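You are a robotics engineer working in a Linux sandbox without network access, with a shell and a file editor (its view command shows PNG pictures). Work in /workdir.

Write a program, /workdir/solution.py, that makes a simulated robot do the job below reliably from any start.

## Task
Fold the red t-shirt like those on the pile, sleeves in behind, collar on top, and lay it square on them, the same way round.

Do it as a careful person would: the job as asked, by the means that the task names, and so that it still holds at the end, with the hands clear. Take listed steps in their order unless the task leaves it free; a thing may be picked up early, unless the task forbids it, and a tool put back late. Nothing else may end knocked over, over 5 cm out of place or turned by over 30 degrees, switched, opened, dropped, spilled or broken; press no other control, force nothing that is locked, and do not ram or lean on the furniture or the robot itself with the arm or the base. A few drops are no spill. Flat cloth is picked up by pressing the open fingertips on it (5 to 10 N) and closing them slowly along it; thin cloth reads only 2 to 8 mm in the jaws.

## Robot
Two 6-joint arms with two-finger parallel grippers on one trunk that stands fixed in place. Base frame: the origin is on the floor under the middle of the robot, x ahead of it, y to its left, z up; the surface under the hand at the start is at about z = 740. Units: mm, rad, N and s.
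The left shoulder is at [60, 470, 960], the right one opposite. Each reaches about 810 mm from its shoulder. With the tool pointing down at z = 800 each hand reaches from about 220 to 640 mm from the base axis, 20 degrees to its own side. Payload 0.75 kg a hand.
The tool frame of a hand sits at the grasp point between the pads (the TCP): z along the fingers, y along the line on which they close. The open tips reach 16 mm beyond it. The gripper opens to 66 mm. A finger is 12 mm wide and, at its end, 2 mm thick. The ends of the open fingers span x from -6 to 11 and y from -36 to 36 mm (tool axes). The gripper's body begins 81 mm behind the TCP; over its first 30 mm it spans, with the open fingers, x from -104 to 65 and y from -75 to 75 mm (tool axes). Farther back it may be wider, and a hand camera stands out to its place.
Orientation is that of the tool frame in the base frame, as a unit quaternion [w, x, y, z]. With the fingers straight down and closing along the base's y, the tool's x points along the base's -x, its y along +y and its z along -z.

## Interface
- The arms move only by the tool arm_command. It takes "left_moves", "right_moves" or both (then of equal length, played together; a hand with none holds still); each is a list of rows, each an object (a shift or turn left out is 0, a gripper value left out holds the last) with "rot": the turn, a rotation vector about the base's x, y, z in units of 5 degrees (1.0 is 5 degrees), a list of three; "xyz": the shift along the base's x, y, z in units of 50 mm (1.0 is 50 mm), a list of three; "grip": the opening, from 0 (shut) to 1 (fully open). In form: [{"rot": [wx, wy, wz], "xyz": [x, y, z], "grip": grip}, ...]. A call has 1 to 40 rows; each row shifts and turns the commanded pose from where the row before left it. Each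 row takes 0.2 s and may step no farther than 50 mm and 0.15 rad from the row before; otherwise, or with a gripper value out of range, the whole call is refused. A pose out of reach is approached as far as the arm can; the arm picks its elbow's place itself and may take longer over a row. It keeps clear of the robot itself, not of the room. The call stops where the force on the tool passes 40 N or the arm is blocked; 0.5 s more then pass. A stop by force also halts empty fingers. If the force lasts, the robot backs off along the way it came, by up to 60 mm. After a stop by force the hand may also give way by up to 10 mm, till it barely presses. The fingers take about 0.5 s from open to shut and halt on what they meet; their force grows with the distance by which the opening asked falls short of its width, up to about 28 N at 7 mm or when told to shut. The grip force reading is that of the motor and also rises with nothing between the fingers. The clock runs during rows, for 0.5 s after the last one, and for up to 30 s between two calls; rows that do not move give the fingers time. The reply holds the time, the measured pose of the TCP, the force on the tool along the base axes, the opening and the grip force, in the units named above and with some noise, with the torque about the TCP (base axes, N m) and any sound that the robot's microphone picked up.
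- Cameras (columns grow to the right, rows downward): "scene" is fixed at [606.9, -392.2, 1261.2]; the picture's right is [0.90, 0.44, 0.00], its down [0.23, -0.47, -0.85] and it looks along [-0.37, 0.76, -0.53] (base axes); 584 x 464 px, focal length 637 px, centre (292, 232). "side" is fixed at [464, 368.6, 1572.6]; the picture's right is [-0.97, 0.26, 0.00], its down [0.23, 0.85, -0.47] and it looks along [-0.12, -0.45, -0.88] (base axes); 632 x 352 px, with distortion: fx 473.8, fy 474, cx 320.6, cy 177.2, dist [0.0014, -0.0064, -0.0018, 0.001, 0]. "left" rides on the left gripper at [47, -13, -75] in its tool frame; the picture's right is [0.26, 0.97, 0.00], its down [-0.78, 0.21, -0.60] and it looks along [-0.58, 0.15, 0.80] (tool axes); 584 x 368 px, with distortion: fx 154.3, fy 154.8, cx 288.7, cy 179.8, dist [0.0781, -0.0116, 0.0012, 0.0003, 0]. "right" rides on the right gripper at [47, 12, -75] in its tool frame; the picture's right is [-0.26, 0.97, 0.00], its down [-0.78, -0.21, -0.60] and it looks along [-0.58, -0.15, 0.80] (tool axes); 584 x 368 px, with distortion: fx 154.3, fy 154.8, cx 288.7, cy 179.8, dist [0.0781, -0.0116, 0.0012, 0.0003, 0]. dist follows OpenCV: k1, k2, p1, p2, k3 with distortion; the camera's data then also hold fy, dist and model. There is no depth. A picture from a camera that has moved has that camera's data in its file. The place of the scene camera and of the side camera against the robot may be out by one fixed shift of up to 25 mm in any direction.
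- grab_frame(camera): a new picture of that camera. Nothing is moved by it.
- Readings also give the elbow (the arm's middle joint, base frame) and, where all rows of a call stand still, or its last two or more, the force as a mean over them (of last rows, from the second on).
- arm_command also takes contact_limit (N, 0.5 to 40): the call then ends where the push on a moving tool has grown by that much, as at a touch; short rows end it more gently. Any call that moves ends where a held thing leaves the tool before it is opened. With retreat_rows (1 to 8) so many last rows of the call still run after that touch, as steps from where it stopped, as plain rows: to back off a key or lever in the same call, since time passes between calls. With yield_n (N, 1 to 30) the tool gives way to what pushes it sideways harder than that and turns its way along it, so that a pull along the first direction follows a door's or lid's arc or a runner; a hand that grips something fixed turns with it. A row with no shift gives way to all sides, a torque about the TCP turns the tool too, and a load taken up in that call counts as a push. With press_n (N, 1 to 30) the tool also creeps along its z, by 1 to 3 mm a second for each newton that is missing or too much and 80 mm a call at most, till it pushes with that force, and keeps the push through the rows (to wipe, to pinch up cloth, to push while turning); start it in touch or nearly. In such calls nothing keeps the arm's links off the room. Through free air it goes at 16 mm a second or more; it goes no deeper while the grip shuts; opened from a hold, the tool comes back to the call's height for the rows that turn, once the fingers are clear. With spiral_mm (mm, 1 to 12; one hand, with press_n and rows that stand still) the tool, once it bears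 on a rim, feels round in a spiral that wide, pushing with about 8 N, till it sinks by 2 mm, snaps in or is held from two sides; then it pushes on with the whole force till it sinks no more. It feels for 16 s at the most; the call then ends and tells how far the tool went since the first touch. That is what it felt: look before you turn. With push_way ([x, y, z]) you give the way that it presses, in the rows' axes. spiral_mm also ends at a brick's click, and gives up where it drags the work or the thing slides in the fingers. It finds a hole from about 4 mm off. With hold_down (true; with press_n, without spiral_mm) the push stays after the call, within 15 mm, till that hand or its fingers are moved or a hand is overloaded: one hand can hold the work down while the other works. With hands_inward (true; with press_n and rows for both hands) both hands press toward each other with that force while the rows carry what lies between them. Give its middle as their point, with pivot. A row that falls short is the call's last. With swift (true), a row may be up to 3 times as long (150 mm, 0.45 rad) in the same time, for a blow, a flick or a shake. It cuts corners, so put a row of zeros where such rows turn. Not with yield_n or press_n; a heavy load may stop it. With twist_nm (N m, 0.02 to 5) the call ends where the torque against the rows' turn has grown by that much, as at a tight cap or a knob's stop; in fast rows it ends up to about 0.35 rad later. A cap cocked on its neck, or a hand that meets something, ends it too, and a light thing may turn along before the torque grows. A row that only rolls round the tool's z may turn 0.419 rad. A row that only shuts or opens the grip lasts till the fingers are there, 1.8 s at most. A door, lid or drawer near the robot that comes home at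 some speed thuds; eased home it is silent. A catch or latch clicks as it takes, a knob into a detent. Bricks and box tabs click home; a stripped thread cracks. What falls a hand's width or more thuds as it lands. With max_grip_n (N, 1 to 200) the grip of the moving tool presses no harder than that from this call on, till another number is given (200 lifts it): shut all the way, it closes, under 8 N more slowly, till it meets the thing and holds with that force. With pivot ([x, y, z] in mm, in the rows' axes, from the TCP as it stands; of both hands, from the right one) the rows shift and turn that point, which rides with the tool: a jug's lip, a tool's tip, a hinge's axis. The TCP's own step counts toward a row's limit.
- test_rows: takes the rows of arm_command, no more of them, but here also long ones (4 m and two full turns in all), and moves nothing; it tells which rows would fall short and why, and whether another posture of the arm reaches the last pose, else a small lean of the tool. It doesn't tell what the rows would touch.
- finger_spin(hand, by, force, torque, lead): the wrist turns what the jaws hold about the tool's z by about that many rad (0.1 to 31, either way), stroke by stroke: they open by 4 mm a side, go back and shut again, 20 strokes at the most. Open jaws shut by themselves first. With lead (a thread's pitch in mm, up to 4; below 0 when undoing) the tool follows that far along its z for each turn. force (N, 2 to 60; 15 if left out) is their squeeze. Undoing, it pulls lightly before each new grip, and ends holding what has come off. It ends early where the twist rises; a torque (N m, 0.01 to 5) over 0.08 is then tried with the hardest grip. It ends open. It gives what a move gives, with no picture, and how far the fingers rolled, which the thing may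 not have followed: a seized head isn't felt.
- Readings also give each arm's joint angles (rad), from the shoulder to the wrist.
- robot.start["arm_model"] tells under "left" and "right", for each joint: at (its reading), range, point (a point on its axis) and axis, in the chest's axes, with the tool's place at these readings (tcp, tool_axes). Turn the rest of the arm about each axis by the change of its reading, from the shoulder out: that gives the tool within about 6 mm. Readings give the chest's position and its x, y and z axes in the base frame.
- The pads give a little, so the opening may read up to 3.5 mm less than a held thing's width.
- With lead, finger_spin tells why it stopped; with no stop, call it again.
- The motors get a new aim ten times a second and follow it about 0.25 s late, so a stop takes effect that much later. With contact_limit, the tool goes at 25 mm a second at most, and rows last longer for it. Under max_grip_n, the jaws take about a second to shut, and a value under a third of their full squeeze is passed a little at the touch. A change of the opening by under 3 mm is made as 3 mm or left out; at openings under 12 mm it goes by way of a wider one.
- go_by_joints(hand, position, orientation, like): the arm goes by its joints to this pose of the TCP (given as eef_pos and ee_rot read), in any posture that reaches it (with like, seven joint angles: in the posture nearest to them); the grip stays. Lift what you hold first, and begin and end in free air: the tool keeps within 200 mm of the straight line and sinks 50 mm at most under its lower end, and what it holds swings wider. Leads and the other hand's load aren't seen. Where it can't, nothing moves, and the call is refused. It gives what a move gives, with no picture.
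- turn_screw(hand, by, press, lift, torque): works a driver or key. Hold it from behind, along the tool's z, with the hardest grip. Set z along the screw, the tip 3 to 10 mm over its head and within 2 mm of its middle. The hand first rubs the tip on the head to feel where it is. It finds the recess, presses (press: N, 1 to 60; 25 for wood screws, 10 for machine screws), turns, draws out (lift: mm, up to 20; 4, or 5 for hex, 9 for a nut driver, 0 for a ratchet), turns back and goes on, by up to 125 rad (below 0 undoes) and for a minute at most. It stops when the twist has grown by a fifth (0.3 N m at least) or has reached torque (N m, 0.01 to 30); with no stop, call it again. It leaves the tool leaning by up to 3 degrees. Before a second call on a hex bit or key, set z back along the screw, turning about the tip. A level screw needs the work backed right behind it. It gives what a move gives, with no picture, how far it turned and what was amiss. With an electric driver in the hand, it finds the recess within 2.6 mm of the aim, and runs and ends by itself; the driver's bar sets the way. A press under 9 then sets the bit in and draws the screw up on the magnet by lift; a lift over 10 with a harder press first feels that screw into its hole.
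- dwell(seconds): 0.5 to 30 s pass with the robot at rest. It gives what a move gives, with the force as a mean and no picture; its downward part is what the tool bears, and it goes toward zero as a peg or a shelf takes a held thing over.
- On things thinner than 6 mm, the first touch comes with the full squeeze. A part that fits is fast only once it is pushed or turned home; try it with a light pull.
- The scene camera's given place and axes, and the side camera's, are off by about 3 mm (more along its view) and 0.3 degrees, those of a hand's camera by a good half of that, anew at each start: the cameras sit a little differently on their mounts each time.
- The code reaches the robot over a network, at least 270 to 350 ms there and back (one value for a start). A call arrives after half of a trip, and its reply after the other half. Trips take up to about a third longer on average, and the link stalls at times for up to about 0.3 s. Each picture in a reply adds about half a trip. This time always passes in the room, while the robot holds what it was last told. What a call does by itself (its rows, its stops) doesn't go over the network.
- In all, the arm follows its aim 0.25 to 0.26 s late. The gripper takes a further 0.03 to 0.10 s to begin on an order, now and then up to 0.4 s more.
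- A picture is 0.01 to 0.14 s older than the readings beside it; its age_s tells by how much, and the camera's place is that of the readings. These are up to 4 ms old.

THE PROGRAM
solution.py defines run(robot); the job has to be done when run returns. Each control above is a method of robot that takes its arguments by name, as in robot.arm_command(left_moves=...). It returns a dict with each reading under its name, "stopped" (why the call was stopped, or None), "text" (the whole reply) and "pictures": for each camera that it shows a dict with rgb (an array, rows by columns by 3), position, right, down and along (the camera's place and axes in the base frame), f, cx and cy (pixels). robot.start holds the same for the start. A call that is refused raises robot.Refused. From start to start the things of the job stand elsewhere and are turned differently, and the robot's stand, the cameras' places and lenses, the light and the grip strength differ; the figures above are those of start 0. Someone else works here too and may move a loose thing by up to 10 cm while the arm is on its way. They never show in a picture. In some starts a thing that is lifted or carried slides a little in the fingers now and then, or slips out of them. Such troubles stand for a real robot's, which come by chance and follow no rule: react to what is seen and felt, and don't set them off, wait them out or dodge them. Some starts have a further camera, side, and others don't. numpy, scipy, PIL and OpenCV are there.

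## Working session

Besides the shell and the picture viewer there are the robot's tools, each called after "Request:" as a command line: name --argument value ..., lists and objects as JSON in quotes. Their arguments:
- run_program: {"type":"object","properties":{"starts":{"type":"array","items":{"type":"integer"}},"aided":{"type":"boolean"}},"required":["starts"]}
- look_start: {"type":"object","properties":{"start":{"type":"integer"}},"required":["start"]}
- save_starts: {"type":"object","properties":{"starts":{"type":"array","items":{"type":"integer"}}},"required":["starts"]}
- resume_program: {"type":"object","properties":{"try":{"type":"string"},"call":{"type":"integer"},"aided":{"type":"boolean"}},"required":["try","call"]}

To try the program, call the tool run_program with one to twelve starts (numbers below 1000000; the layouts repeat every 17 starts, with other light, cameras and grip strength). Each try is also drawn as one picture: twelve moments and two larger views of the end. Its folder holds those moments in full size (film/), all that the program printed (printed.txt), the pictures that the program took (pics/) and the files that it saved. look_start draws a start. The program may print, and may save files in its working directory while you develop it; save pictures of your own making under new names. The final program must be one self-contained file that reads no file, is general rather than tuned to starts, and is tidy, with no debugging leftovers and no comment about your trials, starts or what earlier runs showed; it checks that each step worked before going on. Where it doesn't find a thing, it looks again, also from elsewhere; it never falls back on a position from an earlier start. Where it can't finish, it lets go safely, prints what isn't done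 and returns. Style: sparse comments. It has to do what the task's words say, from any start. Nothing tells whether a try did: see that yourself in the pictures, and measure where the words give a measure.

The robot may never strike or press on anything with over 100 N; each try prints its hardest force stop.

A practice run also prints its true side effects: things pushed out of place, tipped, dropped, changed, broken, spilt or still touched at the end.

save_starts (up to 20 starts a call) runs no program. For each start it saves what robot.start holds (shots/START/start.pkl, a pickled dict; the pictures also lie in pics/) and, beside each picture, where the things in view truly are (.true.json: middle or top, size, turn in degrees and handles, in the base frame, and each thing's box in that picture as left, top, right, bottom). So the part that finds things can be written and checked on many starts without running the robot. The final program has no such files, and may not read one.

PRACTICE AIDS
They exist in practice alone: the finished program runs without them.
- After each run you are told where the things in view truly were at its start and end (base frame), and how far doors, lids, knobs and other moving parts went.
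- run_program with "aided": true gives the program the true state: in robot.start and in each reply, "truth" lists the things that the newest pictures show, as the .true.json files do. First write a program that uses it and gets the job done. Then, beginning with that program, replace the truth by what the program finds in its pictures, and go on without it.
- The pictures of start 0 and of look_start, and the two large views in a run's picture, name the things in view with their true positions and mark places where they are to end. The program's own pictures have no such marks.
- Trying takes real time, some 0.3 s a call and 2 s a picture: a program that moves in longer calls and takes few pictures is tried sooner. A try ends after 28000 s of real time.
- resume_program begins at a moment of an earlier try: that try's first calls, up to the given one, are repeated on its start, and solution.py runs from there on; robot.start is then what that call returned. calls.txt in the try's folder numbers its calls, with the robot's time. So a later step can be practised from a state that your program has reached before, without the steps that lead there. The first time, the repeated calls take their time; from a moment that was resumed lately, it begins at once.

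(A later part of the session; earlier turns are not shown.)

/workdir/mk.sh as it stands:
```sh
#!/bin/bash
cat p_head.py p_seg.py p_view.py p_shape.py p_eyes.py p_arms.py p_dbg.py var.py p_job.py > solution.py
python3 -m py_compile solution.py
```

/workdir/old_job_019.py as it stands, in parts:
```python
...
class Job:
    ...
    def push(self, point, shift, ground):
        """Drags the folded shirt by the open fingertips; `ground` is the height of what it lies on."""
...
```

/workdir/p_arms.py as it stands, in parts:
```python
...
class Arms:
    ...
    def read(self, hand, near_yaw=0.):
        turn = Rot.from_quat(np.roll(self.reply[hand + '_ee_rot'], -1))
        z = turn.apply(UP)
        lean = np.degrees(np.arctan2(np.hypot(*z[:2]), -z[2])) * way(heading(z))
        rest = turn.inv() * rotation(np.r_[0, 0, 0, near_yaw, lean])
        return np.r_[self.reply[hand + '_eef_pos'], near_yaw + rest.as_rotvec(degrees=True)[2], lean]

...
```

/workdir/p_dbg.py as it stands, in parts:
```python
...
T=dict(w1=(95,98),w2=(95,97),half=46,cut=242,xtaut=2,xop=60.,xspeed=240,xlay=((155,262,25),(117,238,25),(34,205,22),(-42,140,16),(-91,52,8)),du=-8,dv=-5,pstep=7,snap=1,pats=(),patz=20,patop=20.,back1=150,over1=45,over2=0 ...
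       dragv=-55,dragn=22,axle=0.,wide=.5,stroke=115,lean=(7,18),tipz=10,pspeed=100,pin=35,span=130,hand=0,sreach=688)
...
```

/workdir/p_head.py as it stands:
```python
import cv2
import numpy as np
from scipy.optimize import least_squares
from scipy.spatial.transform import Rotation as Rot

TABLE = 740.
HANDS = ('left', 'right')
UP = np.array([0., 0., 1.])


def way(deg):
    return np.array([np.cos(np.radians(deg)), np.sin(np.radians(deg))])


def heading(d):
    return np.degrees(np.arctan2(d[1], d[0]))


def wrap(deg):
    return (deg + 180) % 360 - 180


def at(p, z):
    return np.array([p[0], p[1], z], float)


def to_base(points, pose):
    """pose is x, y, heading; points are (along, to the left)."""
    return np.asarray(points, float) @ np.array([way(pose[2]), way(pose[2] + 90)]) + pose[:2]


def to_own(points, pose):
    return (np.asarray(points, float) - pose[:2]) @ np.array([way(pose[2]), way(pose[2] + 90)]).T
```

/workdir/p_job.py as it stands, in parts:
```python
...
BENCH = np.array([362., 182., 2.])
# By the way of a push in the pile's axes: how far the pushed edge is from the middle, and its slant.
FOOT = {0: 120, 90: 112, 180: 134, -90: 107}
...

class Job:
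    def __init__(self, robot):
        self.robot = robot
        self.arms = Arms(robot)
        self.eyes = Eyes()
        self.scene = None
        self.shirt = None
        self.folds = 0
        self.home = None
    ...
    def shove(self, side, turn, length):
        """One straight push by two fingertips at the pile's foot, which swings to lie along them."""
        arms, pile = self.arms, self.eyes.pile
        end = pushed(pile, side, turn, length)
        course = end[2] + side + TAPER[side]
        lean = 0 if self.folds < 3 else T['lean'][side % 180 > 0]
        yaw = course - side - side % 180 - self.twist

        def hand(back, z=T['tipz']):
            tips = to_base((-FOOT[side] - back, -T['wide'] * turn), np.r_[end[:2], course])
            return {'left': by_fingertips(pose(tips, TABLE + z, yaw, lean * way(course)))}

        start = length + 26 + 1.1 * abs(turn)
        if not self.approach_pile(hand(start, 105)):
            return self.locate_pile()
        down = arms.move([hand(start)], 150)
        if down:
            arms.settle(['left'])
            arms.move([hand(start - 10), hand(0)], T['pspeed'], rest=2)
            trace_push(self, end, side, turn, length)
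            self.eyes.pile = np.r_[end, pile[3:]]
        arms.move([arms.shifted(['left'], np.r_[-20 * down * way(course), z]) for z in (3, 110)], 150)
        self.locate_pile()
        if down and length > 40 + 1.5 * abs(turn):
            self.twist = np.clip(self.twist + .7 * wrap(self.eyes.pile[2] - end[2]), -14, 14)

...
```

```bash
cd /workdir && cat p_seg.py p_view.py p_shape.py p_eyes.py
```

```text
def disc(n):
    return cv2.getStructuringElement(cv2.MORPH_ELLIPSE, (n, n))


def filled(mask, least):
    out = np.zeros_like(mask)
    for c in cv2.findContours(mask, cv2.RETR_EXTERNAL, cv2.CHAIN_APPROX_NONE)[0]:
        if cv2.contourArea(c) >= least:
            cv2.drawContours(out, [c], 0, 1, -1)
    return out


def segment(rgb):
    """Masks of red cloth, of the print on it and of the bare table."""
    f = cv2.GaussianBlur(rgb.astype('f4'), (0, 0), .7) + 6
    hue = np.dstack([np.log(f[..., 0] / f[..., 1]), np.log(f[..., 1] / f[..., 2])])
    a, b = hue[..., 0], hue[..., 1]
    lit = f.max(2) > 40
    seed = cv2.morphologyEx((lit & (a - b > .33) & (a > .33)).astype('u1'), cv2.MORPH_OPEN, disc(5))
    none = np.zeros_like(seed)
    if seed.sum() < 200:
        return none, none, none
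    red = np.median(hue[seed > 0], 0)
    ring = (cv2.dilate(seed, disc(31)) > cv2.dilate(filled(seed, 0), disc(7))) & lit & (b > red[1] + .14)
    if ring.sum() < 100:
        return none, none, none
    wood = np.median(hue[ring], 0)
    share = (hue - wood) @ (red - wood) / ((red - wood) @ (red - wood))
    cloth = cv2.morphologyEx((lit & (share > .5)).astype('u1'), cv2.MORPH_OPEN, disc(3))
    whole = filled(cloth, 150)
    woody = lit & (a + b > wood.sum() - .2) & (b > wood[1] - .13)
    pale = (f[..., 1] > 1.5 * np.median(f[..., 1][seed > 0])) & (share < .5)
    enclosed = cv2.morphologyEx(whole, cv2.MORPH_CLOSE, disc(25)) > 0
    cream = cv2.morphologyEx((enclosed & pale & ~woody).astype('u1'), cv2.MORPH_OPEN, disc(3))
    whole = filled(whole | cream, 150)
    ink = whole & pale
    bare = cv2.morphologyEx((woody & (whole == 0)).astype('u1'), cv2.MORPH_OPEN, disc(3))
    count, label = cv2.connectedComponents(cv2.morphologyEx(bare | whole, cv2.MORPH_CLOSE, disc(5)))
    bare &= np.isin(label, label[cv2.erode(seed, disc(5)) > 0]).astype('u1')
    return whole, ink, bare


def border(mask, keep, step=4):
    """Points of the mask's outline where `keep` holds, away from the picture's rim."""
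    out = [np.zeros((0, 2))]
    for c in cv2.findContours(mask, cv2.RETR_EXTERNAL, cv2.CHAIN_APPROX_NONE)[0]:
        c = c[:, 0]
        if len(c) > 40:
            t = (np.roll(c, -3, 0) - np.roll(c, 3, 0)).astype(float)
            normal = np.c_[-t[:, 1], t[:, 0]] / (np.hypot(*t.T)[:, None] + 1e-9)
            ok = keep[c[:, 1], c[:, 0]] & (c > 2).all(1) & (c < np.array(mask.shape[::-1]) - 3).all(1)
            out.append((c + .5 * normal)[ok][::step])
    return np.vstack(out)


def outside(points, polygon):
    """Signed distance from an anticlockwise polygon, positive outside."""
    e = np.roll(polygon, -1, 0) - polygon
    x, y = points[:, :1] - polygon[:, 0], points[:, 1:] - polygon[:, 1]
    t = np.clip((x * e[:, 0] + y * e[:, 1]) / ((e * e).sum(1) + 1e-9), 0, 1)
    dist = np.sqrt(((x - t * e[:, 0]) ** 2 + (y - t * e[:, 1]) ** 2).min(1))
    crossed = ((y < 0) != (y < e[:, 1])) & ((x * e[:, 1] - y * e[:, 0]) * e[:, 1] < 0)
    return np.where(crossed.sum(1) % 2, -dist, dist)


class View:
    """One picture as rays. `slip` corrects its pose: a turn (degrees) about the mount's pivot and axes, and a shift."""

    def __init__(self, camera, picture, mount=None):
        self.camera = camera
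        self.origin = np.array(picture['position'], float)
        u, _, v = np.linalg.svd([picture['right'], picture['down'], picture['along']])
        self.axes = u @ v
        self.pivot, self.mount_axes = mount or (self.origin, self.axes)
        f = picture['f']
        self.lens = np.array([[f, 0, picture['cx']], [0, picture.get('fy', f), picture['cy']], [0, 0, 1.]])
        self.dist = np.array(picture.get('dist', [0] * 5), float)
        self.slip = np.zeros(6)
        self.cloth, self.ink, self.bare = segment(np.asarray(picture['rgb']))
        step = 4 if camera in HANDS else 7
        self.edge = self.rays(border(self.cloth, cv2.dilate(self.bare, disc(7)) > 0, step))
        top = cv2.morphologyEx(self.bare | self.cloth, cv2.MORPH_CLOSE, disc(5))
        rim = self.rays(border(top, cv2.dilate(self.cloth, disc(9)) == 0, step))
        if len(rim) > 10:
            flat = lambda d: (d @ self.axes.T)[:, :2] / (d @ self.axes[2])[:, None] * f
            every = flat(self.rays(border(top, np.ones_like(top, bool), 1))).astype('f4')
            rim = rim[outside(flat(rim), cv2.convexHull(every)[:, 0].astype(float)) > -5]
        self.rim = rim[rim[:, 2] < -.25]

    def rays(self, pixels):
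        if not len(pixels):
            return np.zeros((0, 3))
        n = cv2.undistortPointsIter(pixels.reshape(-1, 1, 2).astype(float), self.lens, self.dist,
                                    None, None, (cv2.TERM_CRITERIA_COUNT, 25, 0))[:, 0]
        d = np.c_[n, np.ones(len(n))] @ self.axes
        return d / np.linalg.norm(d, axis=1)[:, None]

    def corrected(self, slip):
        turn = Rot.from_rotvec(np.radians(slip[:3]) @ self.mount_axes).as_matrix()
        return turn, self.pivot + turn @ (self.origin - self.pivot) + slip[3:]

    def land(self, rays, z, slip=None):
        turn, o = self.corrected(self.slip if slip is None else slip)
        d = rays @ turn.T
        return o[:2] + d[:, :2] * ((z - o[2]) / np.minimum(d[:, 2], -.02))[:, None]

    def scale(self, rays):
        """Pixels to the millimetre where these rays land."""
        return min(self.lens[0, 0], 250) * np.abs(rays[:, 2]) ** 1.5 / (self.origin[2] - TABLE)

    def miss(self, rays, polygon, heights, slip=None):
        """By how many pixels the rays pass outside the polygon, drawn up between these heights."""
        return np.min([outside(self.land(rays, z, slip), polygon) for z in heights], 0) * self.scale(rays)

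    def sample(self, image, points, z):
        """The image at these places; 0 where they are out of sight."""
        turn, o = self.corrected(self.slip)
        d = (np.dstack([points, np.full(points.shape[:2], z)]) - o) @ turn @ self.axes.T
        x, y = (d[..., i] / np.maximum(d[..., 2], 1e-3) for i in (0, 1))
        r = np.minimum(x * x + y * y, 6)
        k1, k2, p1, p2, k3 = self.dist
        s = 1 + r * (k1 + r * (k2 + r * k3))
        u = (x * s + 2 * p1 * x * y + p2 * (r + 2 * x * x)) * self.lens[0, 0] + self.lens[0, 2]
        v = (y * s + 2 * p2 * x * y + p1 * (r + 2 * y * y)) * self.lens[1, 1] + self.lens[1, 2]
        return cv2.remap(image.astype('f4'), np.where(r < 5.5, u, -9).astype('f4'), v.astype('f4'), cv2.INTER_LINEAR)


def solve(values, priors, terms, widths):
    """Robust Gauss-Newton. values: name -> array; priors: name -> (mean, spread); terms: (function, names)."""
    index, size = {}, 0
    for name in priors:
        index[name] = np.arange(size, size + len(values[name]))
        size += len(values[name])
    for width in widths:
        lhs, rhs = np.zeros((size, size)), np.zeros(size)
        for name, (mean, spread) in priors.items():
            weight = 1 / np.asarray(spread, float) ** 2
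            lhs[index[name], index[name]] += weight
            rhs[index[name]] += weight * (mean - values[name])
        for function, names in terms:
            args = [values[n] for n in names]
            r = function(*args)
            free = [(i, j) for i, n in enumerate(names) if n in priors for j in range(len(args[i]))]
            if not len(r) or not free:
                continue
            slope = np.array([function(*args[:i], args[i] + .05 * np.eye(len(args[i]))[j], *args[i + 1:]) - r
                              for i, j in free]) / .05
            where = np.array([index[names[i]][j] for i, j in free])
            weighted = slope / (1 + (r / width) ** 2) ** 2 / max(width, 2) ** 2
            lhs[np.ix_(where, where)] += weighted @ slope.T
            rhs[where] -= weighted @ r
        step = np.linalg.solve(lhs, rhs)
        for name in priors:
            values[name] = values[name] + step[index[name]]
    return values


# Half of the flat shirt's outline: along from the hem, and across from the centre line.
HALF = np.array([(0, 179), (290, 179), (275, 218), (376, 280), (449, 153), (480, 70), (492, 58), (480, 32),
                 (476, 0)], float)
MIDDLE = 240.
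FOLDED = (230., 205.)
PILE_TOP = TABLE + 42
PILE_SIDES = (TABLE + 10, PILE_TOP - 10)
FLAT = (TABLE + 3,)


def shirt_outline(shape, folds):
    """shape: pose of the middle, where the near end lies, and three half widths of each folded side."""
    sides = []
    for widths, folded in ((shape[4:7], folds > 0), (shape[7:10], folds > 1)):
        side = HALF
        if folded:
            shoulder = np.interp(widths[2], HALF[5:2:-1, 1], HALF[5:2:-1, 0])
            side = np.vstack([np.c_[np.linspace(shape[3], shoulder, 3), widths], HALF[5:]])
        sides.append(side - (MIDDLE, 0))
    return to_base(np.vstack([sides[1] * (1, -1), sides[0][-2::-1]]), shape)


def pile_outline(shape):
    """shape: pose, length, width."""
    a, b = shape[3] / 2, shape[4] / 2
    half = np.array([(-a, b - 12), (0, b), (a - 25, b), (a, b - 15)])
    return to_base(np.vstack([half * (1, -1), half[::-1]]), shape)


def table_outline(t):
    """t: near, far, right and left edge, and the turn."""
    return to_base([(t[0], t[2]), (t[1], t[2]), (t[1], t[3]), (t[0], t[3])], np.array([0, 0, t[4]]))


class Chart:
    """The views merged from above: cloth counts 1, bare table -1, what is unseen 0."""
    CELL = 5.

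    def __init__(self, views, table, z):
        self.corner = table_outline(table).min(0) - 40
        x, y = (np.arange(a, b + 40, self.CELL) for a, b in zip(self.corner, table_outline(table).max(0)))
        self.points = np.dstack(np.meshgrid(x, y, indexing='ij'))
        cloth = sum(v.sample(v.cloth, self.points, z) for v in views)
        bare = sum(v.sample(v.bare, self.points, z) for v in views)
        self.value = ((cloth - bare) / np.maximum(cloth + bare, 1)).astype('f4')
        self.ink = sum(v.sample(v.ink, self.points, z) for v in views) / np.maximum(cloth, 1)

    def fill(self, polygon, size, corner):
        mask = np.zeros(size, 'u1')
        cv2.fillPoly(mask, [np.round((polygon - corner)[:, ::-1] / self.CELL * 8).astype('i4')], 1, shift=3)
        return mask

    def mask(self, polygon):
        return self.fill(polygon, self.value.shape, self.corner)

    def clear(self, polygon):
        self.value[cv2.dilate(self.mask(polygon), disc(7)) > 0] *= 0

    def search(self, outline, shape, turns, radius):
        """The shape, shifted and turned to where it matches best."""
        best, found = -np.inf, shape
        far = np.linalg.norm(self.points - shape[:2], axis=2) > radius
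        for turn in turns:
            polygon = outline(np.r_[0, 0, shape[2] + turn, shape[3:]])
            n = int(np.abs(polygon).max() / self.CELL) + 7
            inside = self.fill(polygon, (2 * n + 1, 2 * n + 1), -n * self.CELL)
            score = cv2.filter2D(self.value, -1, 2. * inside - cv2.dilate(inside, disc(11)),
                                 borderType=cv2.BORDER_CONSTANT)
            score[far] = -np.inf
            k = np.unravel_index(score.argmax(), score.shape)
            if score[k] > best:
                best, found = score[k], np.r_[self.points[k], shape[2] + turn, shape[3:]]
        return found

    def check(self, polygon):
        """The share of the polygon that was seen, the share of that which is cloth, and cloth around it (cm2)."""
        mask = self.mask(polygon)
        inside = self.value[mask > 0]
        seen = np.abs(inside) > .3
        around = cv2.dilate(mask, disc(31)) > cv2.dilate(mask, disc(7))
        return (seen.mean(), (inside > .3).sum() / max(seen.sum(), 1),
                (self.value[around] > .6).sum() * self.CELL ** 2 / 100)


class Eyes:
    """Corrects each picture's pose by the table's edges, and fits outlines to the cloth."""

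    def __init__(self):
        self.mounts = {}
        self.table = None
        self.pile = None

    def adjust(self, views, things, widths, first=False, other=None):
        """things: name -> (shape, spread, outline, heights). Edges nearer to `other` are left out. Returns the shapes."""
        values, priors, terms = {'table': self.table}, {}, []
        if first:
            priors['table'] = self.table, [200, 200, 200, 200, 5]
        for name, (shape, spread, _, _) in things.items():
            values[name], priors[name] = shape, (shape, spread)
        for i, view in enumerate(views):
            on_hand = view.camera in HANDS
            mount = values[view.camera] = self.mounts.setdefault(view.camera, np.zeros(6))
            if first:
                priors[view.camera] = 0, np.repeat([3.5, 2.5] if on_hand else [.25, 12], 3)
            values[i], priors[i] = view.slip - mount, (0, np.repeat([.7, 2] if on_hand else [.03, .3], 3))
            top = table_outline(self.table)
            rim = view.rim[view.miss(view.rim, top, [TABLE - 20]) > view.miss(view.rim, top, [TABLE])]
            terms.append((lambda m, s, t, v=view, r=rim: v.miss(r, table_outline(t), [TABLE], m + s),
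                          [view.camera, i, 'table']))
            for name, (shape, _, outline, heights) in things.items():
                limit = 45 * view.scale(view.edge)
                if other:
                    limit = np.minimum(limit, np.abs(view.miss(view.edge, *other)))
                rays = view.edge[np.abs(view.miss(view.edge, outline(shape), heights)) < limit]
                terms.append((lambda m, s, x, v=view, r=rays, o=outline, h=heights: v.miss(r, o(x), h, m + s),
                              [view.camera, i, name]))
        solve(values, priors, terms, widths)
        self.table = values['table']
        for i, view in enumerate(views):
            self.mounts[view.camera] = values[view.camera]
            view.slip = values[view.camera] + values[i]
        return [values[name] for name in things]

    def calibrate(self, views):
        rim = np.vstack([v.land(v.rim, TABLE) for v in views])
        if len(rim) < 60:
            return False
        self.table = np.r_[np.percentile(rim, [6, 94], axis=0).T.ravel(), 0]
        self.adjust(views, {}, [40, 30, 20, 15, 10], first=True)
        self.adjust(views, {}, [10, 6, 4, 3, 2], first=True)
        return True

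    def register(self, views):
        for view in views:
            view.slip = self.mounts.get(view.camera, np.zeros(6))
        self.adjust(views, {}, [8, 4, 2])

    def find_shirt(self, views, guess, folds, turn=30, radius=160, first=False):
        """The fitted shape, and Chart.check of it."""
        heights = (TABLE + 4, TABLE + 9) if folds else FLAT
        outline = lambda shape: shirt_outline(shape, folds)
        chart = Chart(views, self.table, np.mean(heights))
        pile = None if self.pile is None else (pile_outline(self.pile), PILE_SIDES)
        if pile:
            chart.clear(pile_outline(self.pile + np.r_[0, 0, 0, 20, 20]))
        shape = chart.search(outline, guess, np.arange(-turn, turn + 1, 5), radius)
        spread = [50, 50, 10, 3 if folds else .01] + [20] * 6
        shape, = self.adjust(views, {'shirt': (shape, spread, outline, heights)}, [16, 12, 8, 6, 4, 3, 3], first, pile)
        return shape, chart.check(outline(shape))

    def find_pile(self, views, shirt):
        """The pile's shape, headed to its collar, and Chart.check of it. `shirt` is its polygon, or None if it is on top."""
        heights = PILE_SIDES if shirt is not None else (PILE_SIDES[0], PILE_TOP + 15)
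        chart = Chart(views, self.table, heights[1] - 5)
        if shirt is not None:
            chart.clear(shirt)
        if self.pile is not None:
            shape = chart.search(pile_outline, np.r_[self.pile[:3], FOLDED], np.arange(-36, 37, 4), 400)
        else:
            shape = chart.search(pile_outline, np.r_[0, 0, 0, FOLDED], np.arange(-90, 90, 6), np.inf)
            # The print runs lengthwise and lies away from the collar.
            ink = Chart(views, self.table, PILE_TOP).ink * chart.mask(pile_outline(shape))
            if ink.sum() < 10:
                return shape, (0, 0, 0)
            offset = to_own(np.average(chart.points.reshape(-1, 2), 0, ink.ravel()), shape)
            shape[2] = wrap(shape[2] + 90 * np.round(heading(-offset) / 90))
        shape, = self.adjust(views, {'pile': (shape, [50, 50, 10, 8, 8], pile_outline, heights)}, [8, 5, 4, 3, 2, 2],
                             other=None if shirt is None else (shirt, FLAT))
        return shape, chart.check(pile_outline(shape))

    def overhang(self, views):
        """By how much cloth passes the pile's far, left, near and right side. None if a side is out of sight."""
        points = np.vstack([to_own(v.land(v.edge, PILE_TOP + 10), self.pile) for v in views if v.camera in HANDS])
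        half = self.pile[3:5] / 2
        over = []
        for axis, sign in ((0, 1), (1, 1), (0, -1), (1, -1)):
            out = sign * points[:, axis] - half[axis]
            out = out[(out > -40) & (out < 260) & (np.abs(points[:, 1 - axis]) < half[1 - axis] - 30)]
            if len(out) < 4:
                return None
            over.append(np.median(out))
        return np.array(over)

    def stray(self, views):
        """The area of cloth on the table that is well away from the pile (cm2)."""
        chart = Chart(views, self.table, TABLE + 20)
        chart.clear(pile_outline(self.pile + np.r_[0, 0, 0, 160, 160]))
        return (chart.value > .6).sum() * chart.CELL ** 2 / 100
```

```bash
cd /workdir && cat oc.py wd.py pd.py stage.py endv.py hang.py dry.py; ls runs | tail -15
```

```text
import sys,re,glob,numpy as np
np.set_printoptions(suppress=True,precision=0,linewidth=220)
run=int(sys.argv[1])
for d in sorted(glob.glob(f'runs/{run:03d}_start*'),key=lambda d:int(d.split('start')[1])):
    L=open(d+'/log.txt').read().split('\n');print('==',d.split('start')[1],L[0].split('{')[-1].split('}')[0].replace("'",'').replace(' ',''));tag=None;out={};p0=None;tp=None
    for l in L:
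        if 'NOT DONE' in l or ('stopped' in l and 'pinch' not in l): print('   !',l[:170])
        if l.startswith('HOME'): print('  ',l)
        if "TRUTH {'name': 'folded" in l:
            t=eval(l[8:])
            if t['centre'][2]>765: tp=np.r_[t['centre'][:2],t['yaw']+90];p0=tp if p0 is None else p0
        if l.startswith('PILE'): pile=np.array(l.split('[')[1].split(']')[0].split(),float)
        if l.startswith('SHIRT'):
            fr=np.array(l.split('[')[1].split(']')[0].split(),float);tag='f'+l.split()[2]
            if tag<'f2': tag=None
        if 'trace_end' in l: tag='end';fr=tp if tp is not None else pile;ov=l[16:]
        if tag and "TRUTH {'name': 'red" in l:
            t=eval(l[8:]);a=np.radians(fr[2]);R=np.array([[np.cos(a),np.sin(a)],[-np.sin(a),np.cos(a)]])
            o=lambda c:np.c_[(np.array(c)[:,:2]-fr[:2])@R.T,np.array(c)[:,2]-740].round().astype(int)
            c=o(t['own_corners']);b=np.array(sorted(o(t['corners']).tolist()));n=sorted(b[:2].tolist(),key=lambda q:-q[1]);f=sorted(b[2:].tolist(),key=lambda q:-q[1]);k=o([t['neck']])[0]
            s=f"hem {c[0,1]:4d}{c[1,1]:4d} slv {c[2,1]:4d}{c[3,1]:4d} near {n[0][1]:4d}{n[1][1]:5d} ={n[0][1]-n[1][1]} far {f[0][1]:4d}{f[1][1]:5d} ={f[0][1]-f[1][1]}"
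            if tag!='f2': s+=f" | u near {n[0][0]} {n[1][0]} far {f[0][0]} {f[1][0]} hem {c[0,0]} {c[1,0]} neck {k[0]},{k[1]} top {t['top_z']-740:.0f} zmin {min(c[:,2].min(),b[:,2].min())}"
            if tag=='end': s+=f" pile {tp-p0 if tp is not None else ''}{ov}"
            out[tag+('2' if tag=='end' and 'end' in out else '')]=s;tag=None
    for k,s in out.items(): print('  ',k.ljust(4),s)
import sys,glob,re
for run in sys.argv[1:]:
  for d in sorted(glob.glob(f'runs/{int(run):03d}_start*'),key=lambda d:int(d.split('start')[1])):
    s='';last=None
    for l in open(d+'/log.txt'):
        k=l.split()[0] if l.strip() else ''
        if k in('pinch','fold_side','fold_onto_pile'):
            w=re.findall(r'\| ([lr]) \[[^]]* ([-\d.]+) *\] e.*?w ([-\d.]+) ([-\d.]+)',l)
            if all(float(x[2])>20 for x in w): continue
            if k=='pinch': s+=' |P'
            elif last==k and k=='fold_side': continue
            else: s+=' >'
            s+=''.join(f" {h}{float(a):.1f}/{float(f):.0f}"+(f"@{float(z)-740:.0f}" if k=='pinch' else '') for h,z,a,f in w);last=k
    print(d[5:].replace('_start',' '),s)
import sys,glob,numpy as np
from psim import to_own,way,wrap
np.set_printoptions(suppress=True,precision=2,linewidth=200)
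TAP={0:0,90:-3,180:0,-90:3};D=[]
for run in sys.argv[1:]:
  for d in sorted(glob.glob(f'runs/{int(run):03d}_start*')):
    n=int(d.split('start')[1]);last=pend=None
    for l in open(d+'/log.txt'):
        if l.startswith('PUSHED'): pend=(np.array(l.split('[')[1].split(']')[0].split(),float),eval('['+l.split('[')[2].split(']')[0]+']'),float(l.split()[-1]))
        if l.startswith('PILE'):
            per=np.array(l.split('[')[1].split(']')[0].split(),float)[:3];t=eval(l.split('truth')[1])
            if 'top' not in t: last=pend=None;continue
            b=np.array(t['top'],float)
            if pend and last:
                end,(side,turn,L),tw=pend;c=end[2]+side+TAP[side];mv=to_own(b[:2],np.r_[last[1][:2],c]);pm=to_own(per[:2],np.r_[end[:2],c])
                D.append([n,side,turn,L,tw,mv[0]-L,mv[1],b[2]-last[1][2],*pm,per[2]-end[2],last[0][2]-last[1][2]])
            last=(per,b);pend=None
D=np.array(D)
for side in (90,-90,180,0):
    d=D[(D[:,1]==side)&(D[:,3]>(40 if side else 0))];X=np.c_[d[:,2],1+0*d[:,0]]
    for k,nm in((5,'along'),(6,'lat'),(7,'dhead'),(8,'p along'),(9,'p lat'),(10,'p head'),(11,'head bias')):
        c=np.linalg.lstsq(X,d[:,k],rcond=None)[0];print(side,len(d),nm,c,(d[:,k]-X@c).std().round(1))
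d=D[D[:,1]==90];print(d[:,[0,2,3,4,6,7,9,10,11]].round())
import sys,glob,cv2,numpy as np
from mont import mont
# stage.py run starts|all pattern cols width [last]
run,ss,pat,cols,w=sys.argv[1:6]
ds=sorted(glob.glob(f'runs/{int(run):03d}_start*'),key=lambda d:int(d.split('start')[1])) if ss=='all' else [f'runs/{int(run):03d}_start{s}' for s in ss.split(',')]
fs=[]
for d in ds:
    for p in pat.split(','):
        p,*i=p.split(':');g=sorted(glob.glob(f'{d}/m*_{p}.png'))
        if i: fs+=[g[int(i[0])] if g else None]
        else: fs+=g
mont([f or np.zeros((50,50,3),'u1') for f in fs],'v/a.png',int(cols),int(w),labels=[f.split('start')[1][:-4] if f else '' for f in fs])
import sys,glob,re,os,cv2,numpy as np
from vis import *
from mont import mont
# endv.py run : close-ups of the last side and scene pictures around the pile
run=int(sys.argv[1]);ims=[];lab=[];N=330
for d in sorted(glob.glob(f'runs/{run:03d}_start*'),key=lambda d:int(d.split('start')[1])):
    L=[l for l in open(d+'/log.txt') if l.startswith('PILE')]
    x,y=[float(t) for t in L[-1].split('[')[1].split(']')[0].split()[:2]]
    for cam in ('left','side','scene'):
        P=sorted(glob.glob(f'{d}/pics/*_{cam}.png'))
        if not P: ims.append(np.zeros((N,N,3),'u1'));lab.append('');continue
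        g=P[-1];p=load(g);C=np.array([x,y,785],float);u,v=proj(p,C);R=p['f']*175/np.linalg.norm(C-p['position'])
        M=np.array([[2*R/N,0,u-R],[0,2*R/N,v-R]],float);ims.append(cv2.warpAffine(p['rgb'][...,::-1].copy(),M,(N,N),flags=cv2.INTER_CUBIC|cv2.WARP_INVERSE_MAP));lab.append(d.split('start')[1]+' '+cam)
mont(ims,'v/a.png',6,N,lab)
import sys,glob,re,cv2,numpy as np
from vis import *
from mont import mont
run=int(sys.argv[1]);ims=[];lab=[];N=440
for s in sys.argv[2].split(','):
    d=f'runs/{run:03d}_start{s}';P=sorted(glob.glob(d+'/pics/*.png'));n=[int(p.split('/')[-1][:3]) for p in P];c=[p.split('_')[-1][:-4] for p in P]
    k=[i for i in range(1,len(P)-1) if c[i]=='scene' and c[i-1]=='scene' and n[i+1]==n[i]+1 and c[i+1] in('side','scene') and n[i]-n[i-1]>2]
    for i in (k[-1],k[-1]+1):
        p=load(P[i]);C=np.array([500,175,920],float);u,v=proj(p,C);R=p['f']*220/np.linalg.norm(C-p['position'])
        M=np.array([[2*R/N,0,u-R],[0,2*R/N,v-R]],float);ims.append(cv2.warpAffine(p['rgb'][...,::-1].copy(),M,(N,N),flags=cv2.INTER_CUBIC|cv2.WARP_INVERSE_MAP));lab.append(s+' '+c[i])
mont(ims,'v/a.png',4,N,lab)
"kinematic dry run with ideal perception"
import sys,kin,pickle,importlib.util,numpy as np,io,contextlib
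sp=importlib.util.spec_from_file_location('s','solution.py');m=importlib.util.module_from_spec(sp);sp.loader.exec_module(m)
from t_per import truepile
n=int(sys.argv[1]);st=pickle.load(open(f'shots/{n}/start.pkl','rb'));st['stopped']=None
for h in m.HANDS: st[h+'_gripper_width']=8.
F=kin.Fake(st);pl=truepile(n)[0] if n!=13 else np.array([470,555,15.])
m.LOG=lambda *a:print(*[str(x)[:110] for x in a]) if a and ('t=' in str(a[0]) or a[0] in('PILE','HOME')) else None
m.View=lambda *a:None
F.grab_frame=lambda camera:{'pictures':{camera:None}}
S0=np.array(eval(sys.argv[2]) if len(sys.argv)>2 else [492,129,10.])
E=m.Eyes;E.calibrate=lambda s,v:setattr(s,"table",np.array([185,873,-199,738,0.])) or True;E.register=lambda s,v:None
E.find_shirt=lambda s,v,g,f,*a:(np.r_[S0,g[3:]] if len(a)==3 else g.copy(),(1,1,0))
E.find_pile=lambda s,v,sh:(np.r_[pl,230,205] if s.pile is None else s.pile,(1,1,0))
E.overhang=lambda s,v:np.zeros(4);E.stray=lambda s,v:0;m.Job.disturbed=lambda s:False
m.run(F)
022_start7
022_start8
022_start9
023_start17
023_start20
023_start21
023_start22
023_start23
023_start24
023_start27
023_start28
023_start30
023_start31
023_start32
023_start33
```

View /workdir/start0/pics/000_scene.png

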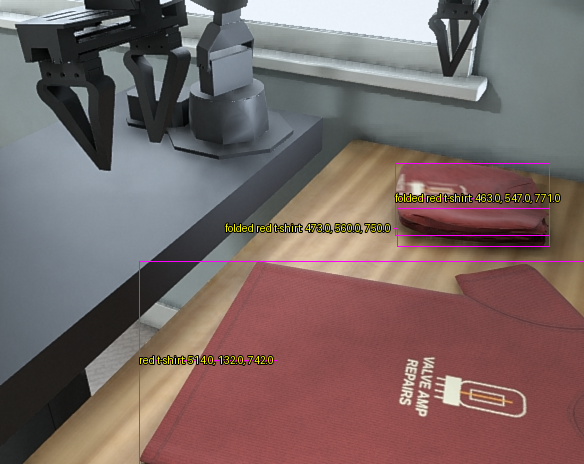

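```bash
cd /workdir && python3 oc.py 23 | grep -v end2; python3 wd.py 23; python3 pd.py 23
```

```text
== 17 
   HOME [457.2 547.8  16.3] [ 0.  12.2 -1.2]
   f2   hem   78 -44 slv   38 -30 near  122  -99 =221 far  112  -74 =186
   end  hem  103 -40 slv  -22  35 near   98  -61 =159 far  119 -113 =232 | u near -101 -97 far 88 134 hem 93 72 neck 135,18 top 92 zmin 5 pile [-113. -373.  -20.] [16.2  9.9  4.   3.7] stray 0.0
== 20 
   HOME [411.2 574.7   0.2] [-2.1  0.2 -0. ]
   f2   hem   11 -60 slv   38 -63 near   84 -119 =203 far  100  -97 =197
   end  hem   33 -11 slv   13 -32 near   91 -104 =195 far  106 -115 =221 | u near -110 -115 far 97 102 hem 104 90 neck 118,-14 top 82 zmin 43 pile [ -50. -393.   -8.] [ 0.4 -6.7  7.9  9.3] stray 0.0
== 21 hand:38
   HOME [415.2 568.4  -5.4] [ 1.4 10.6  0.1]
   f2   hem   24 -18 slv   35 -47 near   81  -89 =170 far  114  -86 =200
   end  hem   44  -6 slv   25  -8 near   85  -88 =173 far  120  -92 =212 | u near -117 -114 far 94 121 hem 99 71 neck 120,13 top 89 zmin 34 pile [ -42. -381.   -3.] [ 3.9 -9.6  9.7 29.5] stray 0.0
== 22 
   HOME [503.3 553.6  18.5] [-72.3  -8.3 -17.5]
   ! NOT DONE the pile is not back in its place
   f2   hem   33 -53 slv   55 -40 near   96 -111 =207 far  113  -89 =202
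   end  hem   57 -21 slv    3  17 near   94  -97 =191 far  103  -95 =198 | u near -121 -107 far 105 115 hem 102 102 neck 118,12 top 82 zmin 40 pile [-161. -373.  -25.] [ 0.7  2.7 10.3 14.1] stray 0.0
== 23 
   HOME [402.3 535.7  16.7] [-27.3   4.8  -9.1]
   f2   hem   11 -62 slv   43 -49 near   87 -117 =204 far  112  -99 =211
   end  hem   94 -41 slv   13   0 near   80 -100 =180 far  140  -94 =234 | u near -139 -103 far 73 112 hem 88 118 neck 112,39 top 77 zmin 33 pile [ -45. -354.  -13.] [-6.1  9.  21.7 12.2] stray 0.0
== 24 hand:38
   HOME [452.3 573.7  -3.3] [-2.  -3.9 -1.1]
   f2   hem   10 -20 slv   37 -57 near   83  -87 =170 far  104 -104 =208
   end  hem   57 -15 slv   14   2 near   95  -88 =183 far  105 -121 =226 | u near -108 -117 far 110 97 hem 109 99 neck 117,-8 top 81 zmin 35 pile [-102. -401.   -3.] [ 3.5 -6.2  6.4 22.5] stray 0.0
== 27 hand:38
   HOME [412.4 538.2  -0.3] [ 0.4  3.5 -0.9]
   f2   hem   24 -12 slv   44 -46 near   87  -78 =165 far  105 -105 =210
   end  hem   24 -46 slv   11   6 near   86  -94 =180 far  121 -118 =239 | u near -124 -125 far 81 96 hem 95 98 neck 113,-8 top 78 zmin 31 pile [ -37. -355.   -6.] [-0.5 -5.2 14.3 33.9] stray 0.0
== 28 
   HOME [420.2 553.2   8.3] [ 8.5 -1.3  1.1]
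   f2   hem   12 -36 slv   31 -65 near   85 -101 =186 far  101 -101 =202
   end  hem   48 -24 slv   15 -31 near   82 -108 =190 far  111 -117 =228 | u near -119 -104 far 89 107 hem 105 115 neck 120,-10 top 78 zmin 42 pile [ -67. -368.  -18.] [ 5.1 -7.9 11.2 25.8] stray 0.0
== 30 
   HOME [488.8 545.   15.2] [-58.8   1.3 -13.5]
   ! NOT DONE the pile is not back in its place
   f2   hem   29 -41 slv   57 -22 near   94 -106 =200 far  108  -91 =199
   end  hem   80 -32 slv  -26  25 near   83  -77 =160 far  131 -109 =240 | u near -122 -81 far 90 136 hem 93 123 neck 129,41 top 85 zmin 27 pile [-138. -369.  -20.] [11.7  7.2  7.3  9.2] stray 0.0
== 31 
   HOME [490.6 597.5   1.2] [-2.8  4.2  1.5]
   f2   hem    7 -46 slv   30 -62 near   82 -109 =191 far   97 -103 =200
   end  hem   64 -79 slv    9   9 near   86 -101 =187 far  114 -124 =238 | u near -116 -106 far 84 95 hem 113 102 neck 112,-9 top 86 zmin 46 pile [-142. -414.   -8.] [ 1.8 -4.5 10.7 18.6] stray 0.0
== 32 
   HOME [452.1 546.1   8.7] [-18.1   3.8  -5.9]
   f2   hem   27 -73 slv   38 -67 near   94 -125 =219 far   95 -101 =196
   end  hem   47 -20 slv   -4 -24 near   97  -99 =196 far   90 -112 =202 | u near -109 -103 far 118 102 hem 121 118 neck 121,1 top 78 zmin 44 pile [-110. -362.  -17.] [ 8.6 -7.3  5.5 17.9] stray 0.0
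== 33 
   HOME [501.3 561.3  -5.7] [-2.1  3.9  4.3]
   f2   hem   35 -41 slv   39 -27 near   97 -106 =203 far  105  -95 =200
   end  hem   43 -34 slv   40   1 near  102  -88 =190 far   97 -101 =198 | u near -109 -125 far 119 117 hem 99 76 neck 121,-4 top 81 zmin 47 pile [-138. -386.    3.] [ 6.5 -7.3 16.5 23.7] stray 0.0
023 17  |P l3.2/33@18 r1.9/32@20 > l3.2/33 r1.9/33 |P l3.2/32@18 r2.9/33@20 > l3.2/32 r2.9/32 |P l6.1/6@16 r3.8/8@27 > l3.5/33 r3.8/8 > l3.5/33 r3.8/8
023 20  |P l3.6/25@18 r3.6/26@19 > l3.6/25 r3.8/27 |P l4.1/7@18 r6.0/4@19 > l3.8/6 r2.9/27 |P l7.9/16@19 r7.0/10@20 > l7.2/14 r6.7/9 > l7.2/14 r6.5/9
023 21  |P l3.1/33@19 r3.1/32@18 > l3.1/33 r3.1/32 |P l3.1/33@19 r3.1/33@19 > l3.1/33 r3.1/33 |P l7.3/16@21 r7.6/11@22 > l7.0/16 r6.7/8 > l7.0/16 r6.4/8
023 22  |P l3.1/33@17 r3.1/33@18 > l3.1/33 r3.1/33 |P l3.1/33@17 r2.7/33@18 > l3.1/33 r2.7/33 |P l7.0/14@15 r6.6/11@20 > l6.6/14 r6.2/9 > l6.6/14 r6.2/8
023 23  |P l3.5/31@18 r5.9/4@18 > l3.5/31 r3.1/31 |P l5.1/4@18 r2.7/31@18 > l3.5/31 r2.7/31 |P l7.8/9@15 r6.6/12@21 > l7.4/7 r4.7/31 > l7.4/7 r4.7/30
023 24  |P l6.5/3@19 r3.8/25@18 > l3.6/25 r3.8/25 |P l3.6/25@19 r7.6/4@18 > l3.6/24 r3.1/24 |P l11.5/3@21 r12.0/3@19 |P l7.3/10@20 r7.3/9@18 > l7.1/10 r6.9/8 > l7.1/10 r6.7/7
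023 27  |P l5.7/4@19 r6.1/4@18 > l3.6/25 r3.3/25 |P l5.1/4@19 r7.6/5@18 > l4.6/3 r3.1/25 |P l8.2/9@22 r7.9/10@17 > l7.6/8 r7.5/9 > l7.6/8 r7.3/9
023 28  |P l6.2/3@18 r4.8/3@17 > l3.4/26 r3.6/24 |P l6.5/3@18 r6.2/6@17 > l3.4/25 r3.1/25 |P l8.2/8@24 r7.4/9@17 > l7.7/7 r6.7/7 > l7.7/7 r6.7/7
023 30  |P l6.2/4@19 r3.4/25@20 > l3.4/26 r3.1/25 |P l3.4/26@18 r3.1/26@19 > l3.1/26 r3.1/26 |P l7.3/16@19 r4.8/5@24 > l7.0/15 r4.2/4 > l7.0/15 r4.2/3
023 31  |P l3.8/23@19 r3.8/22@18 > l3.6/23 r3.8/23 |P l5.9/3@19 r3.4/23@18 > l3.0/23 r3.2/23 |P l7.2/9@22 r6.8/8@19 > l6.8/8 r4.8/22 > l6.8/8 r4.8/23
023 32  |P l3.5/32@17 r3.0/33@18 > l3.5/32 r3.0/33 |P l5.1/4@17 r5.8/5@18 > l3.2/32 r3.0/33 |P l8.3/11@17 r5.8/5@17 > l7.8/9 r3.7/33 > l7.8/9 r3.5/33
023 33  |P l3.4/32@18 r3.1/33@18 > l3.1/33 r3.1/33 |P l3.1/33@18 r3.1/30@18 > l3.1/33 r3.1/29 |P l7.0/11@24 r3.1/33@19 |P r11.8/0@19 |P r6.2/17@19 > l6.5/9 r5.3/33 > l6.5/9 r5.3/33
90 48 along [-0.02  1.61] 5.7
90 48 lat [0.7 1.1] 6.1
90 48 dhead [0.8  0.52] 2.5
90 48 p along [0.05 0.56] 5.7
90 48 p lat [0.78 0.67] 6.2
90 48 p head [-0.18  0.63] 2.8
90 48 head bias [0.   2.06] 3.0
-90 36 along [-0.16  1.95] 4.6
-90 36 lat [ 1.72 -1.21] 4.1
-90 36 dhead [ 0.97 -0.87] 2.0
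-90 36 p along [-0.16  0.2 ] 4.3
-90 36 p lat [ 1.57 -1.29] 3.7
-90 36 p head [-0.07 -0.98] 1.8
-90 36 head bias [ 0.02 -1.  ] 0.7
180 11 along [-0.22  3.23] 3.3
180 11 lat [ 1.04 -0.58] 4.7
180 11 dhead [0.47 0.04] 2.6
180 11 p along [-0.21  2.66] 3.0
180 11 p lat [ 1.03 -0.08] 5.2
180 11 p head [-0.56  0.17] 2.6
180 11 head bias [ 0.02 -1.57] 0.3
0 3 along [-8.44 29.64] 0.6
0 3 lat [ 1.9  -0.11] 1.1
0 3 dhead [0.5 3.5] 0.4
0 3 p along [-5.63 20.03] 0.1
0 3 p lat [-2. 15.] 1.0
0 3 p head [ 1.2 -3.6] 0.2
0 3 head bias [-6.15 23.65] 1.9
[[ 17. -21.  98.   6. -26. -21. -29.  -1.   1.]
 [ 17.   3. 102.   5.   1.   0.   0.  -2.   0.]
 [ 17.  14. 105.   4.   9.  12.   9.  -2.   1.]
 [ 17.  18. 112.   3.  16.  18.  18.   4.   2.]
 [ 20.  -1.  99.   1.   3.   3.   3.   3.   1.]
 [ 20.  -3. 100.   3.   0.  -2.   0.   0.   0.]
 [ 20.   1. 102.   4.  -1.   0.  -0.   1.  -0.]
 [ 20.   5. 104.   4.   2.   5.   2.   1.   1.]
 [ 21.   1.  95.  -5.   5.   7.   2.   6.   2.]
 [ 21.  -6.  92.  -1.   1.  -3.   0.   2.   2.]
 [ 21.  -5.  88.   1.  -1.  -5.  -0.   0.   2.]
 [ 21.  -0.  78.   1.  -1.   0.   0.   0.   2.]
 [ 22. -21.  96.  -0.  -8. -15. -11.   5.   3.]
 [ 22. -15.  95.   3.   0. -15.  -1.   0.   2.]
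 [ 22.  21.  95.   3.  20.  14.  20.  -6.   2.]
 [ 22.  21.  87.  -1.  25.  18.  27.  -2.   3.]
 [ 23. -21.  88.  -2.  -6. -11.  -8.   9.   8.]
 [ 23. -16.  84.   4.  -3. -14.  -4.   2.   7.]
 [ 23.   7.  82.   6.  -1.   7.   1.   1.   7.]
 [ 23.  20.  75.   6.  23.  13.  26.  -8.   8.]
 [ 24.  -7. 102.  -3.  -9.  -5. -10.   3.  -2.]
 [ 24.  -2. 103.  -0.  -5.  -3.  -5.  -1.  -1.]
 [ 24.   5. 104.  -1.   1.   4.   0.  -1.  -1.]
 [ 24.   6. 105.  -2.   2.   6.   2.  -1.  -0.]
 [ 27.  -2.  88.  -6.   6.   4.   4.   6.   1.]
 [ 27.  -6.  87.  -2.  -4.  -5.  -3.   0.   1.]
 [ 27.   1.  85.  -2.  -1.   1.  -1.  -1.   0.]
 [ 27.   6.  80.  -3.  -0.   5.   0.  -1.  -1.]
 [ 28. -10.  94.  -7.  -8.  -4.  -9.   4.   5.]
 [ 28.  -3.  97.  -4.  -1.  -2.  -2.   2.   3.]
 [ 28.   4.  98.  -2.  -3.   5.  -4.   0.   4.]
 [ 28.  14. 104.  -2.  -7.  15.  -8.   1.   3.]
 [ 30. -21.  96.   2.  -8. -14.  -9.  10.   5.]
 [ 30. -19.  96.  10. -10. -20. -14.  -1.   8.]
 [ 30.  20. 102.   9.  28.  14.  27.  -7.   7.]
 [ 30.  18.  88.   4.  28.  15.  28.  -0.   7.]
 [ 31. -13. 106.  -3.  -6.  -6.  -9.   7.   1.]
 [ 31.  -7. 106.   1.  -5.  -6.  -4.   2.   1.]
 [ 31.   4. 106.   3.  -0.   1.  -1.  -4.   3.]
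 [ 31.  16. 113.  -0.   5.  13.   7.  -2.   1.]
 [ 32. -15.  97.   0.  -5. -11.  -5.   6.   1.]
 [ 32.  -6.  97.   5.  -7.  -5.  -9.   1.   3.]
 [ 32.  10.  96.   5.   5.  10.   6.   0.   3.]
 [ 32.  14.  89.   6.  16.  13.  16.  -3.   4.]
 [ 33. -10.  98.  -7. -13. -11. -16.  -3.  -2.]
 [ 33.   2. 101.  -9.  -0.   0.  -1.  -2.  -4.]
 [ 33.   5. 103. -11.   4.   4.   3.  -2.  -4.]
 [ 33.   4. 107. -12.   0.   4.   1.   0.  -4.]]
```

```bash
cd /workdir && cp p_job.py old_job_023.py && python3 - <<'E'
import re
s=open('p_job.py').read()
a=s.index("# By the way of a push");b=s.index("class Job")
s=s[:a]+'''# By the way of a push in the pile's axes: how far the pushed edge is from the middle, and its slant; the share of
# a turn that the pile follows, and how far its middle swings aside for each degree to the right and to the left.
FOOT = {0: 120, 90: 112, 180: 134, -90: 107}
TAPER = {0: 0, 90: -3, 180: 0, -90: 3}
FOLLOW = {0: .5, 90: .8, 180: .5, -90: 1.}
SWING = {0: (1., 1.), 90: (.45, 1.15), 180: (1., 1.), -90: (1.6, 1.6)}


def pushed(pile, side, turn, length):
    """The pile's pose after a straight push."""
    line = np.r_[pile[:2], pile[2] + turn + side + TAPER[side]]
    return np.r_[to_base((length, SWING[side][int(turn > 0)] * turn), line), pile[2] + FOLLOW[side] * turn]


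def first_push(pile, side, goal):
    """The turn and length of the first of the equal pushes that take the pile to the goal."""
    def miss(plan):
        end = pile
        for turn in plan[:-1]:
            end = pushed(end, side, turn, plan[-1])
        return np.r_[end[:2] - goal[:2], wrap(end[2] - goal[2]), .25 * plan[:-1]]

    distance = np.linalg.norm(goal[:2] - pile[:2])
    plans = []
    for count in int(distance / 115) + np.array([1, 2]):
        most = np.full(count, min(21, distance / count / 3))
        plan = least_squares(miss, np.r_[0 * most, 50], bounds=(np.r_[-most, 0], np.r_[most, 150]))
        plans.append((plan.cost + 40 * count, *plan.x[[0, -1]]))
    return min(plans)[1:]


'''+s[b:]
s=s.replace("""        course = end[2] + side + TAPER[side]
""","""        course = pile[2] + turn + side + TAPER[side]
""")
s=s.replace("""tips = to_base((-FOOT[side] - back, -T['wide'] * turn), np.r_[end[:2], course])""","""tips = to_base((length - FOOT[side] - back, -.5 * turn), np.r_[pile[:2], course])""")
open('p_job.py','w').write(s)
E
cat > psim3.py <<'E'
import numpy as np,sys
src=open('p_head.py').read()+open('p_job.py').read().split('# Where both hands reach over')[1].split('\n',1)[1].split('class Job')[0]
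exec(src);np.set_printoptions(suppress=True,precision=0,linewidth=200)
H=[(463,547,18),(402,564,12),(375,581,7),(411,574,1),(417,566,-3),(503,555,20),(401,537,19),(450,574,-2),(398,556,1),(388,559,1),(410,538,1),(417,552,10),(533,557,9),(487,547,17),(491,593,2),(448,546,10),(500,564,-4)]
rng=np.random.default_rng(0);XM=float(sys.argv[1]);XT=float(sys.argv[2])
def steer(p,goal,side,least,log):
    for _ in range(8):
        if (goal-p)[:2]@way((goal[2]+p[2])/2+side)<least: break
        t,L=first_push(p,side,goal);p=pushed(p,side,t,L)+rng.normal(0,1,3)*(4,4,2.5);log.append((side,round(t),round(L)));least=min(least,16)
    return p
for n,h in enumerate(H):
    h=np.array(h,float);R=[]
    for k in range(6):
        p=np.array([362,182,2.])+rng.normal(0,1,3)*(10,8,4);log=[]
        p=steer(p,np.r_[to_base((min(XM-h[0],0),0),h),h[2]],90,12,log);x=p[0]
        p=steer(p,h,0 if p[0]>XT else 180,20,log);R.append(np.r_[p-h,x])
    R=np.array(R);print(n,h,'max off',np.hypot(*R[:,:2].T).max().round(),'head',R[:,2].min().round(),R[:,2].max().round(),'x',R[:,3].min().round(),log)
E
python3 psim3.py 465 430
```

```text
0 [463. 547.  18.] max off 7.0 head -15.0 -3.0 x 457.0 [(90, -21, 83), (90, -21, 83), (90, -2, 63), (90, 1, 65), (90, 19, 64), (90, 21, 61)]
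1 [402. 564.  12.] max off 11.0 head -8.0 0.0 x 392.0 [(90, -15, 100), (90, -5, 101), (90, 4, 96), (90, 21, 98)]
2 [375. 581.   7.] max off 10.0 head -5.0 3.0 x 369.0 [(90, -7, 100), (90, -1, 101), (90, 4, 100), (90, 2, 98)]
3 [411. 574.   1.] max off 8.0 head -5.0 1.0 x 405.0 [(90, -8, 101), (90, -2, 102), (90, 3, 103), (90, 7, 101)]
4 [417. 566.  -3.] max off 6.0 head -8.0 6.0 x 412.0 [(90, -5, 94), (90, -3, 99), (90, 1, 96), (90, 5, 98)]
5 [503. 555.  20.] max off 8.0 head -15.0 -5.0 x 465.0 [(90, -21, 85), (90, -18, 84), (90, 0, 62), (90, 3, 65), (90, 18, 66), (90, 17, 64), (0, 4, 40)]
6 [401. 537.  19.] max off 12.0 head -14.0 -4.0 x 389.0 [(90, -21, 93), (90, -3, 92), (90, 6, 90), (90, 21, 89)]
7 [450. 574.  -2.] max off 7.0 head -5.0 5.0 x 443.0 [(90, -16, 100), (90, -8, 100), (90, 0, 101), (90, 8, 96)]
8 [398. 556.   1.] max off 4.0 head -5.0 0.0 x 395.0 [(90, -9, 92), (90, -4, 91), (90, 0, 90), (90, 14, 86)]
9 [388. 559.   1.] max off 9.0 head -6.0 3.0 x 379.0 [(90, -1, 98), (90, -3, 100), (90, -1, 97), (90, 1, 92)]
10 [410. 538.   1.] max off 12.0 head -10.0 9.0 x 400.0 [(90, -7, 92), (90, -1, 93), (90, 2, 91), (90, 6, 84)]
11 [417. 552.  10.] max off 5.0 head -7.0 2.0 x 413.0 [(90, -21, 98), (90, -5, 99), (90, 2, 96), (90, 20, 99)]
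12 [533. 557.   9.] max off 7.0 head -14.0 -6.0 x 461.0 [(90, -21, 101), (90, -5, 101), (90, 10, 100), (90, 14, 48), (90, 14, 36), (0, -2, 63)]
13 [487. 547.  17.] max off 20.0 head -12.0 -7.0 x 456.0 [(90, -21, 77), (90, -21, 77), (90, -6, 76), (90, 1, 51), (90, 16, 47), (90, 15, 44), (0, 5, 32)]
14 [491. 593.   2.] max off 19.0 head -6.0 0.0 x 455.0 [(90, -18, 107), (90, -3, 105), (90, 3, 103), (90, 16, 102), (0, 0, 24)]
15 [448. 546.  10.] max off 10.0 head -8.0 -2.0 x 442.0 [(90, -21, 95), (90, -9, 94), (90, 3, 96), (90, 15, 49), (90, 17, 53)]
16 [500. 564.  -4.] max off 11.0 head -5.0 -0.0 x 458.0 [(90, -17, 102), (90, -6, 101), (90, 0, 100), (90, 11, 98), (0, 2, 35)]
```

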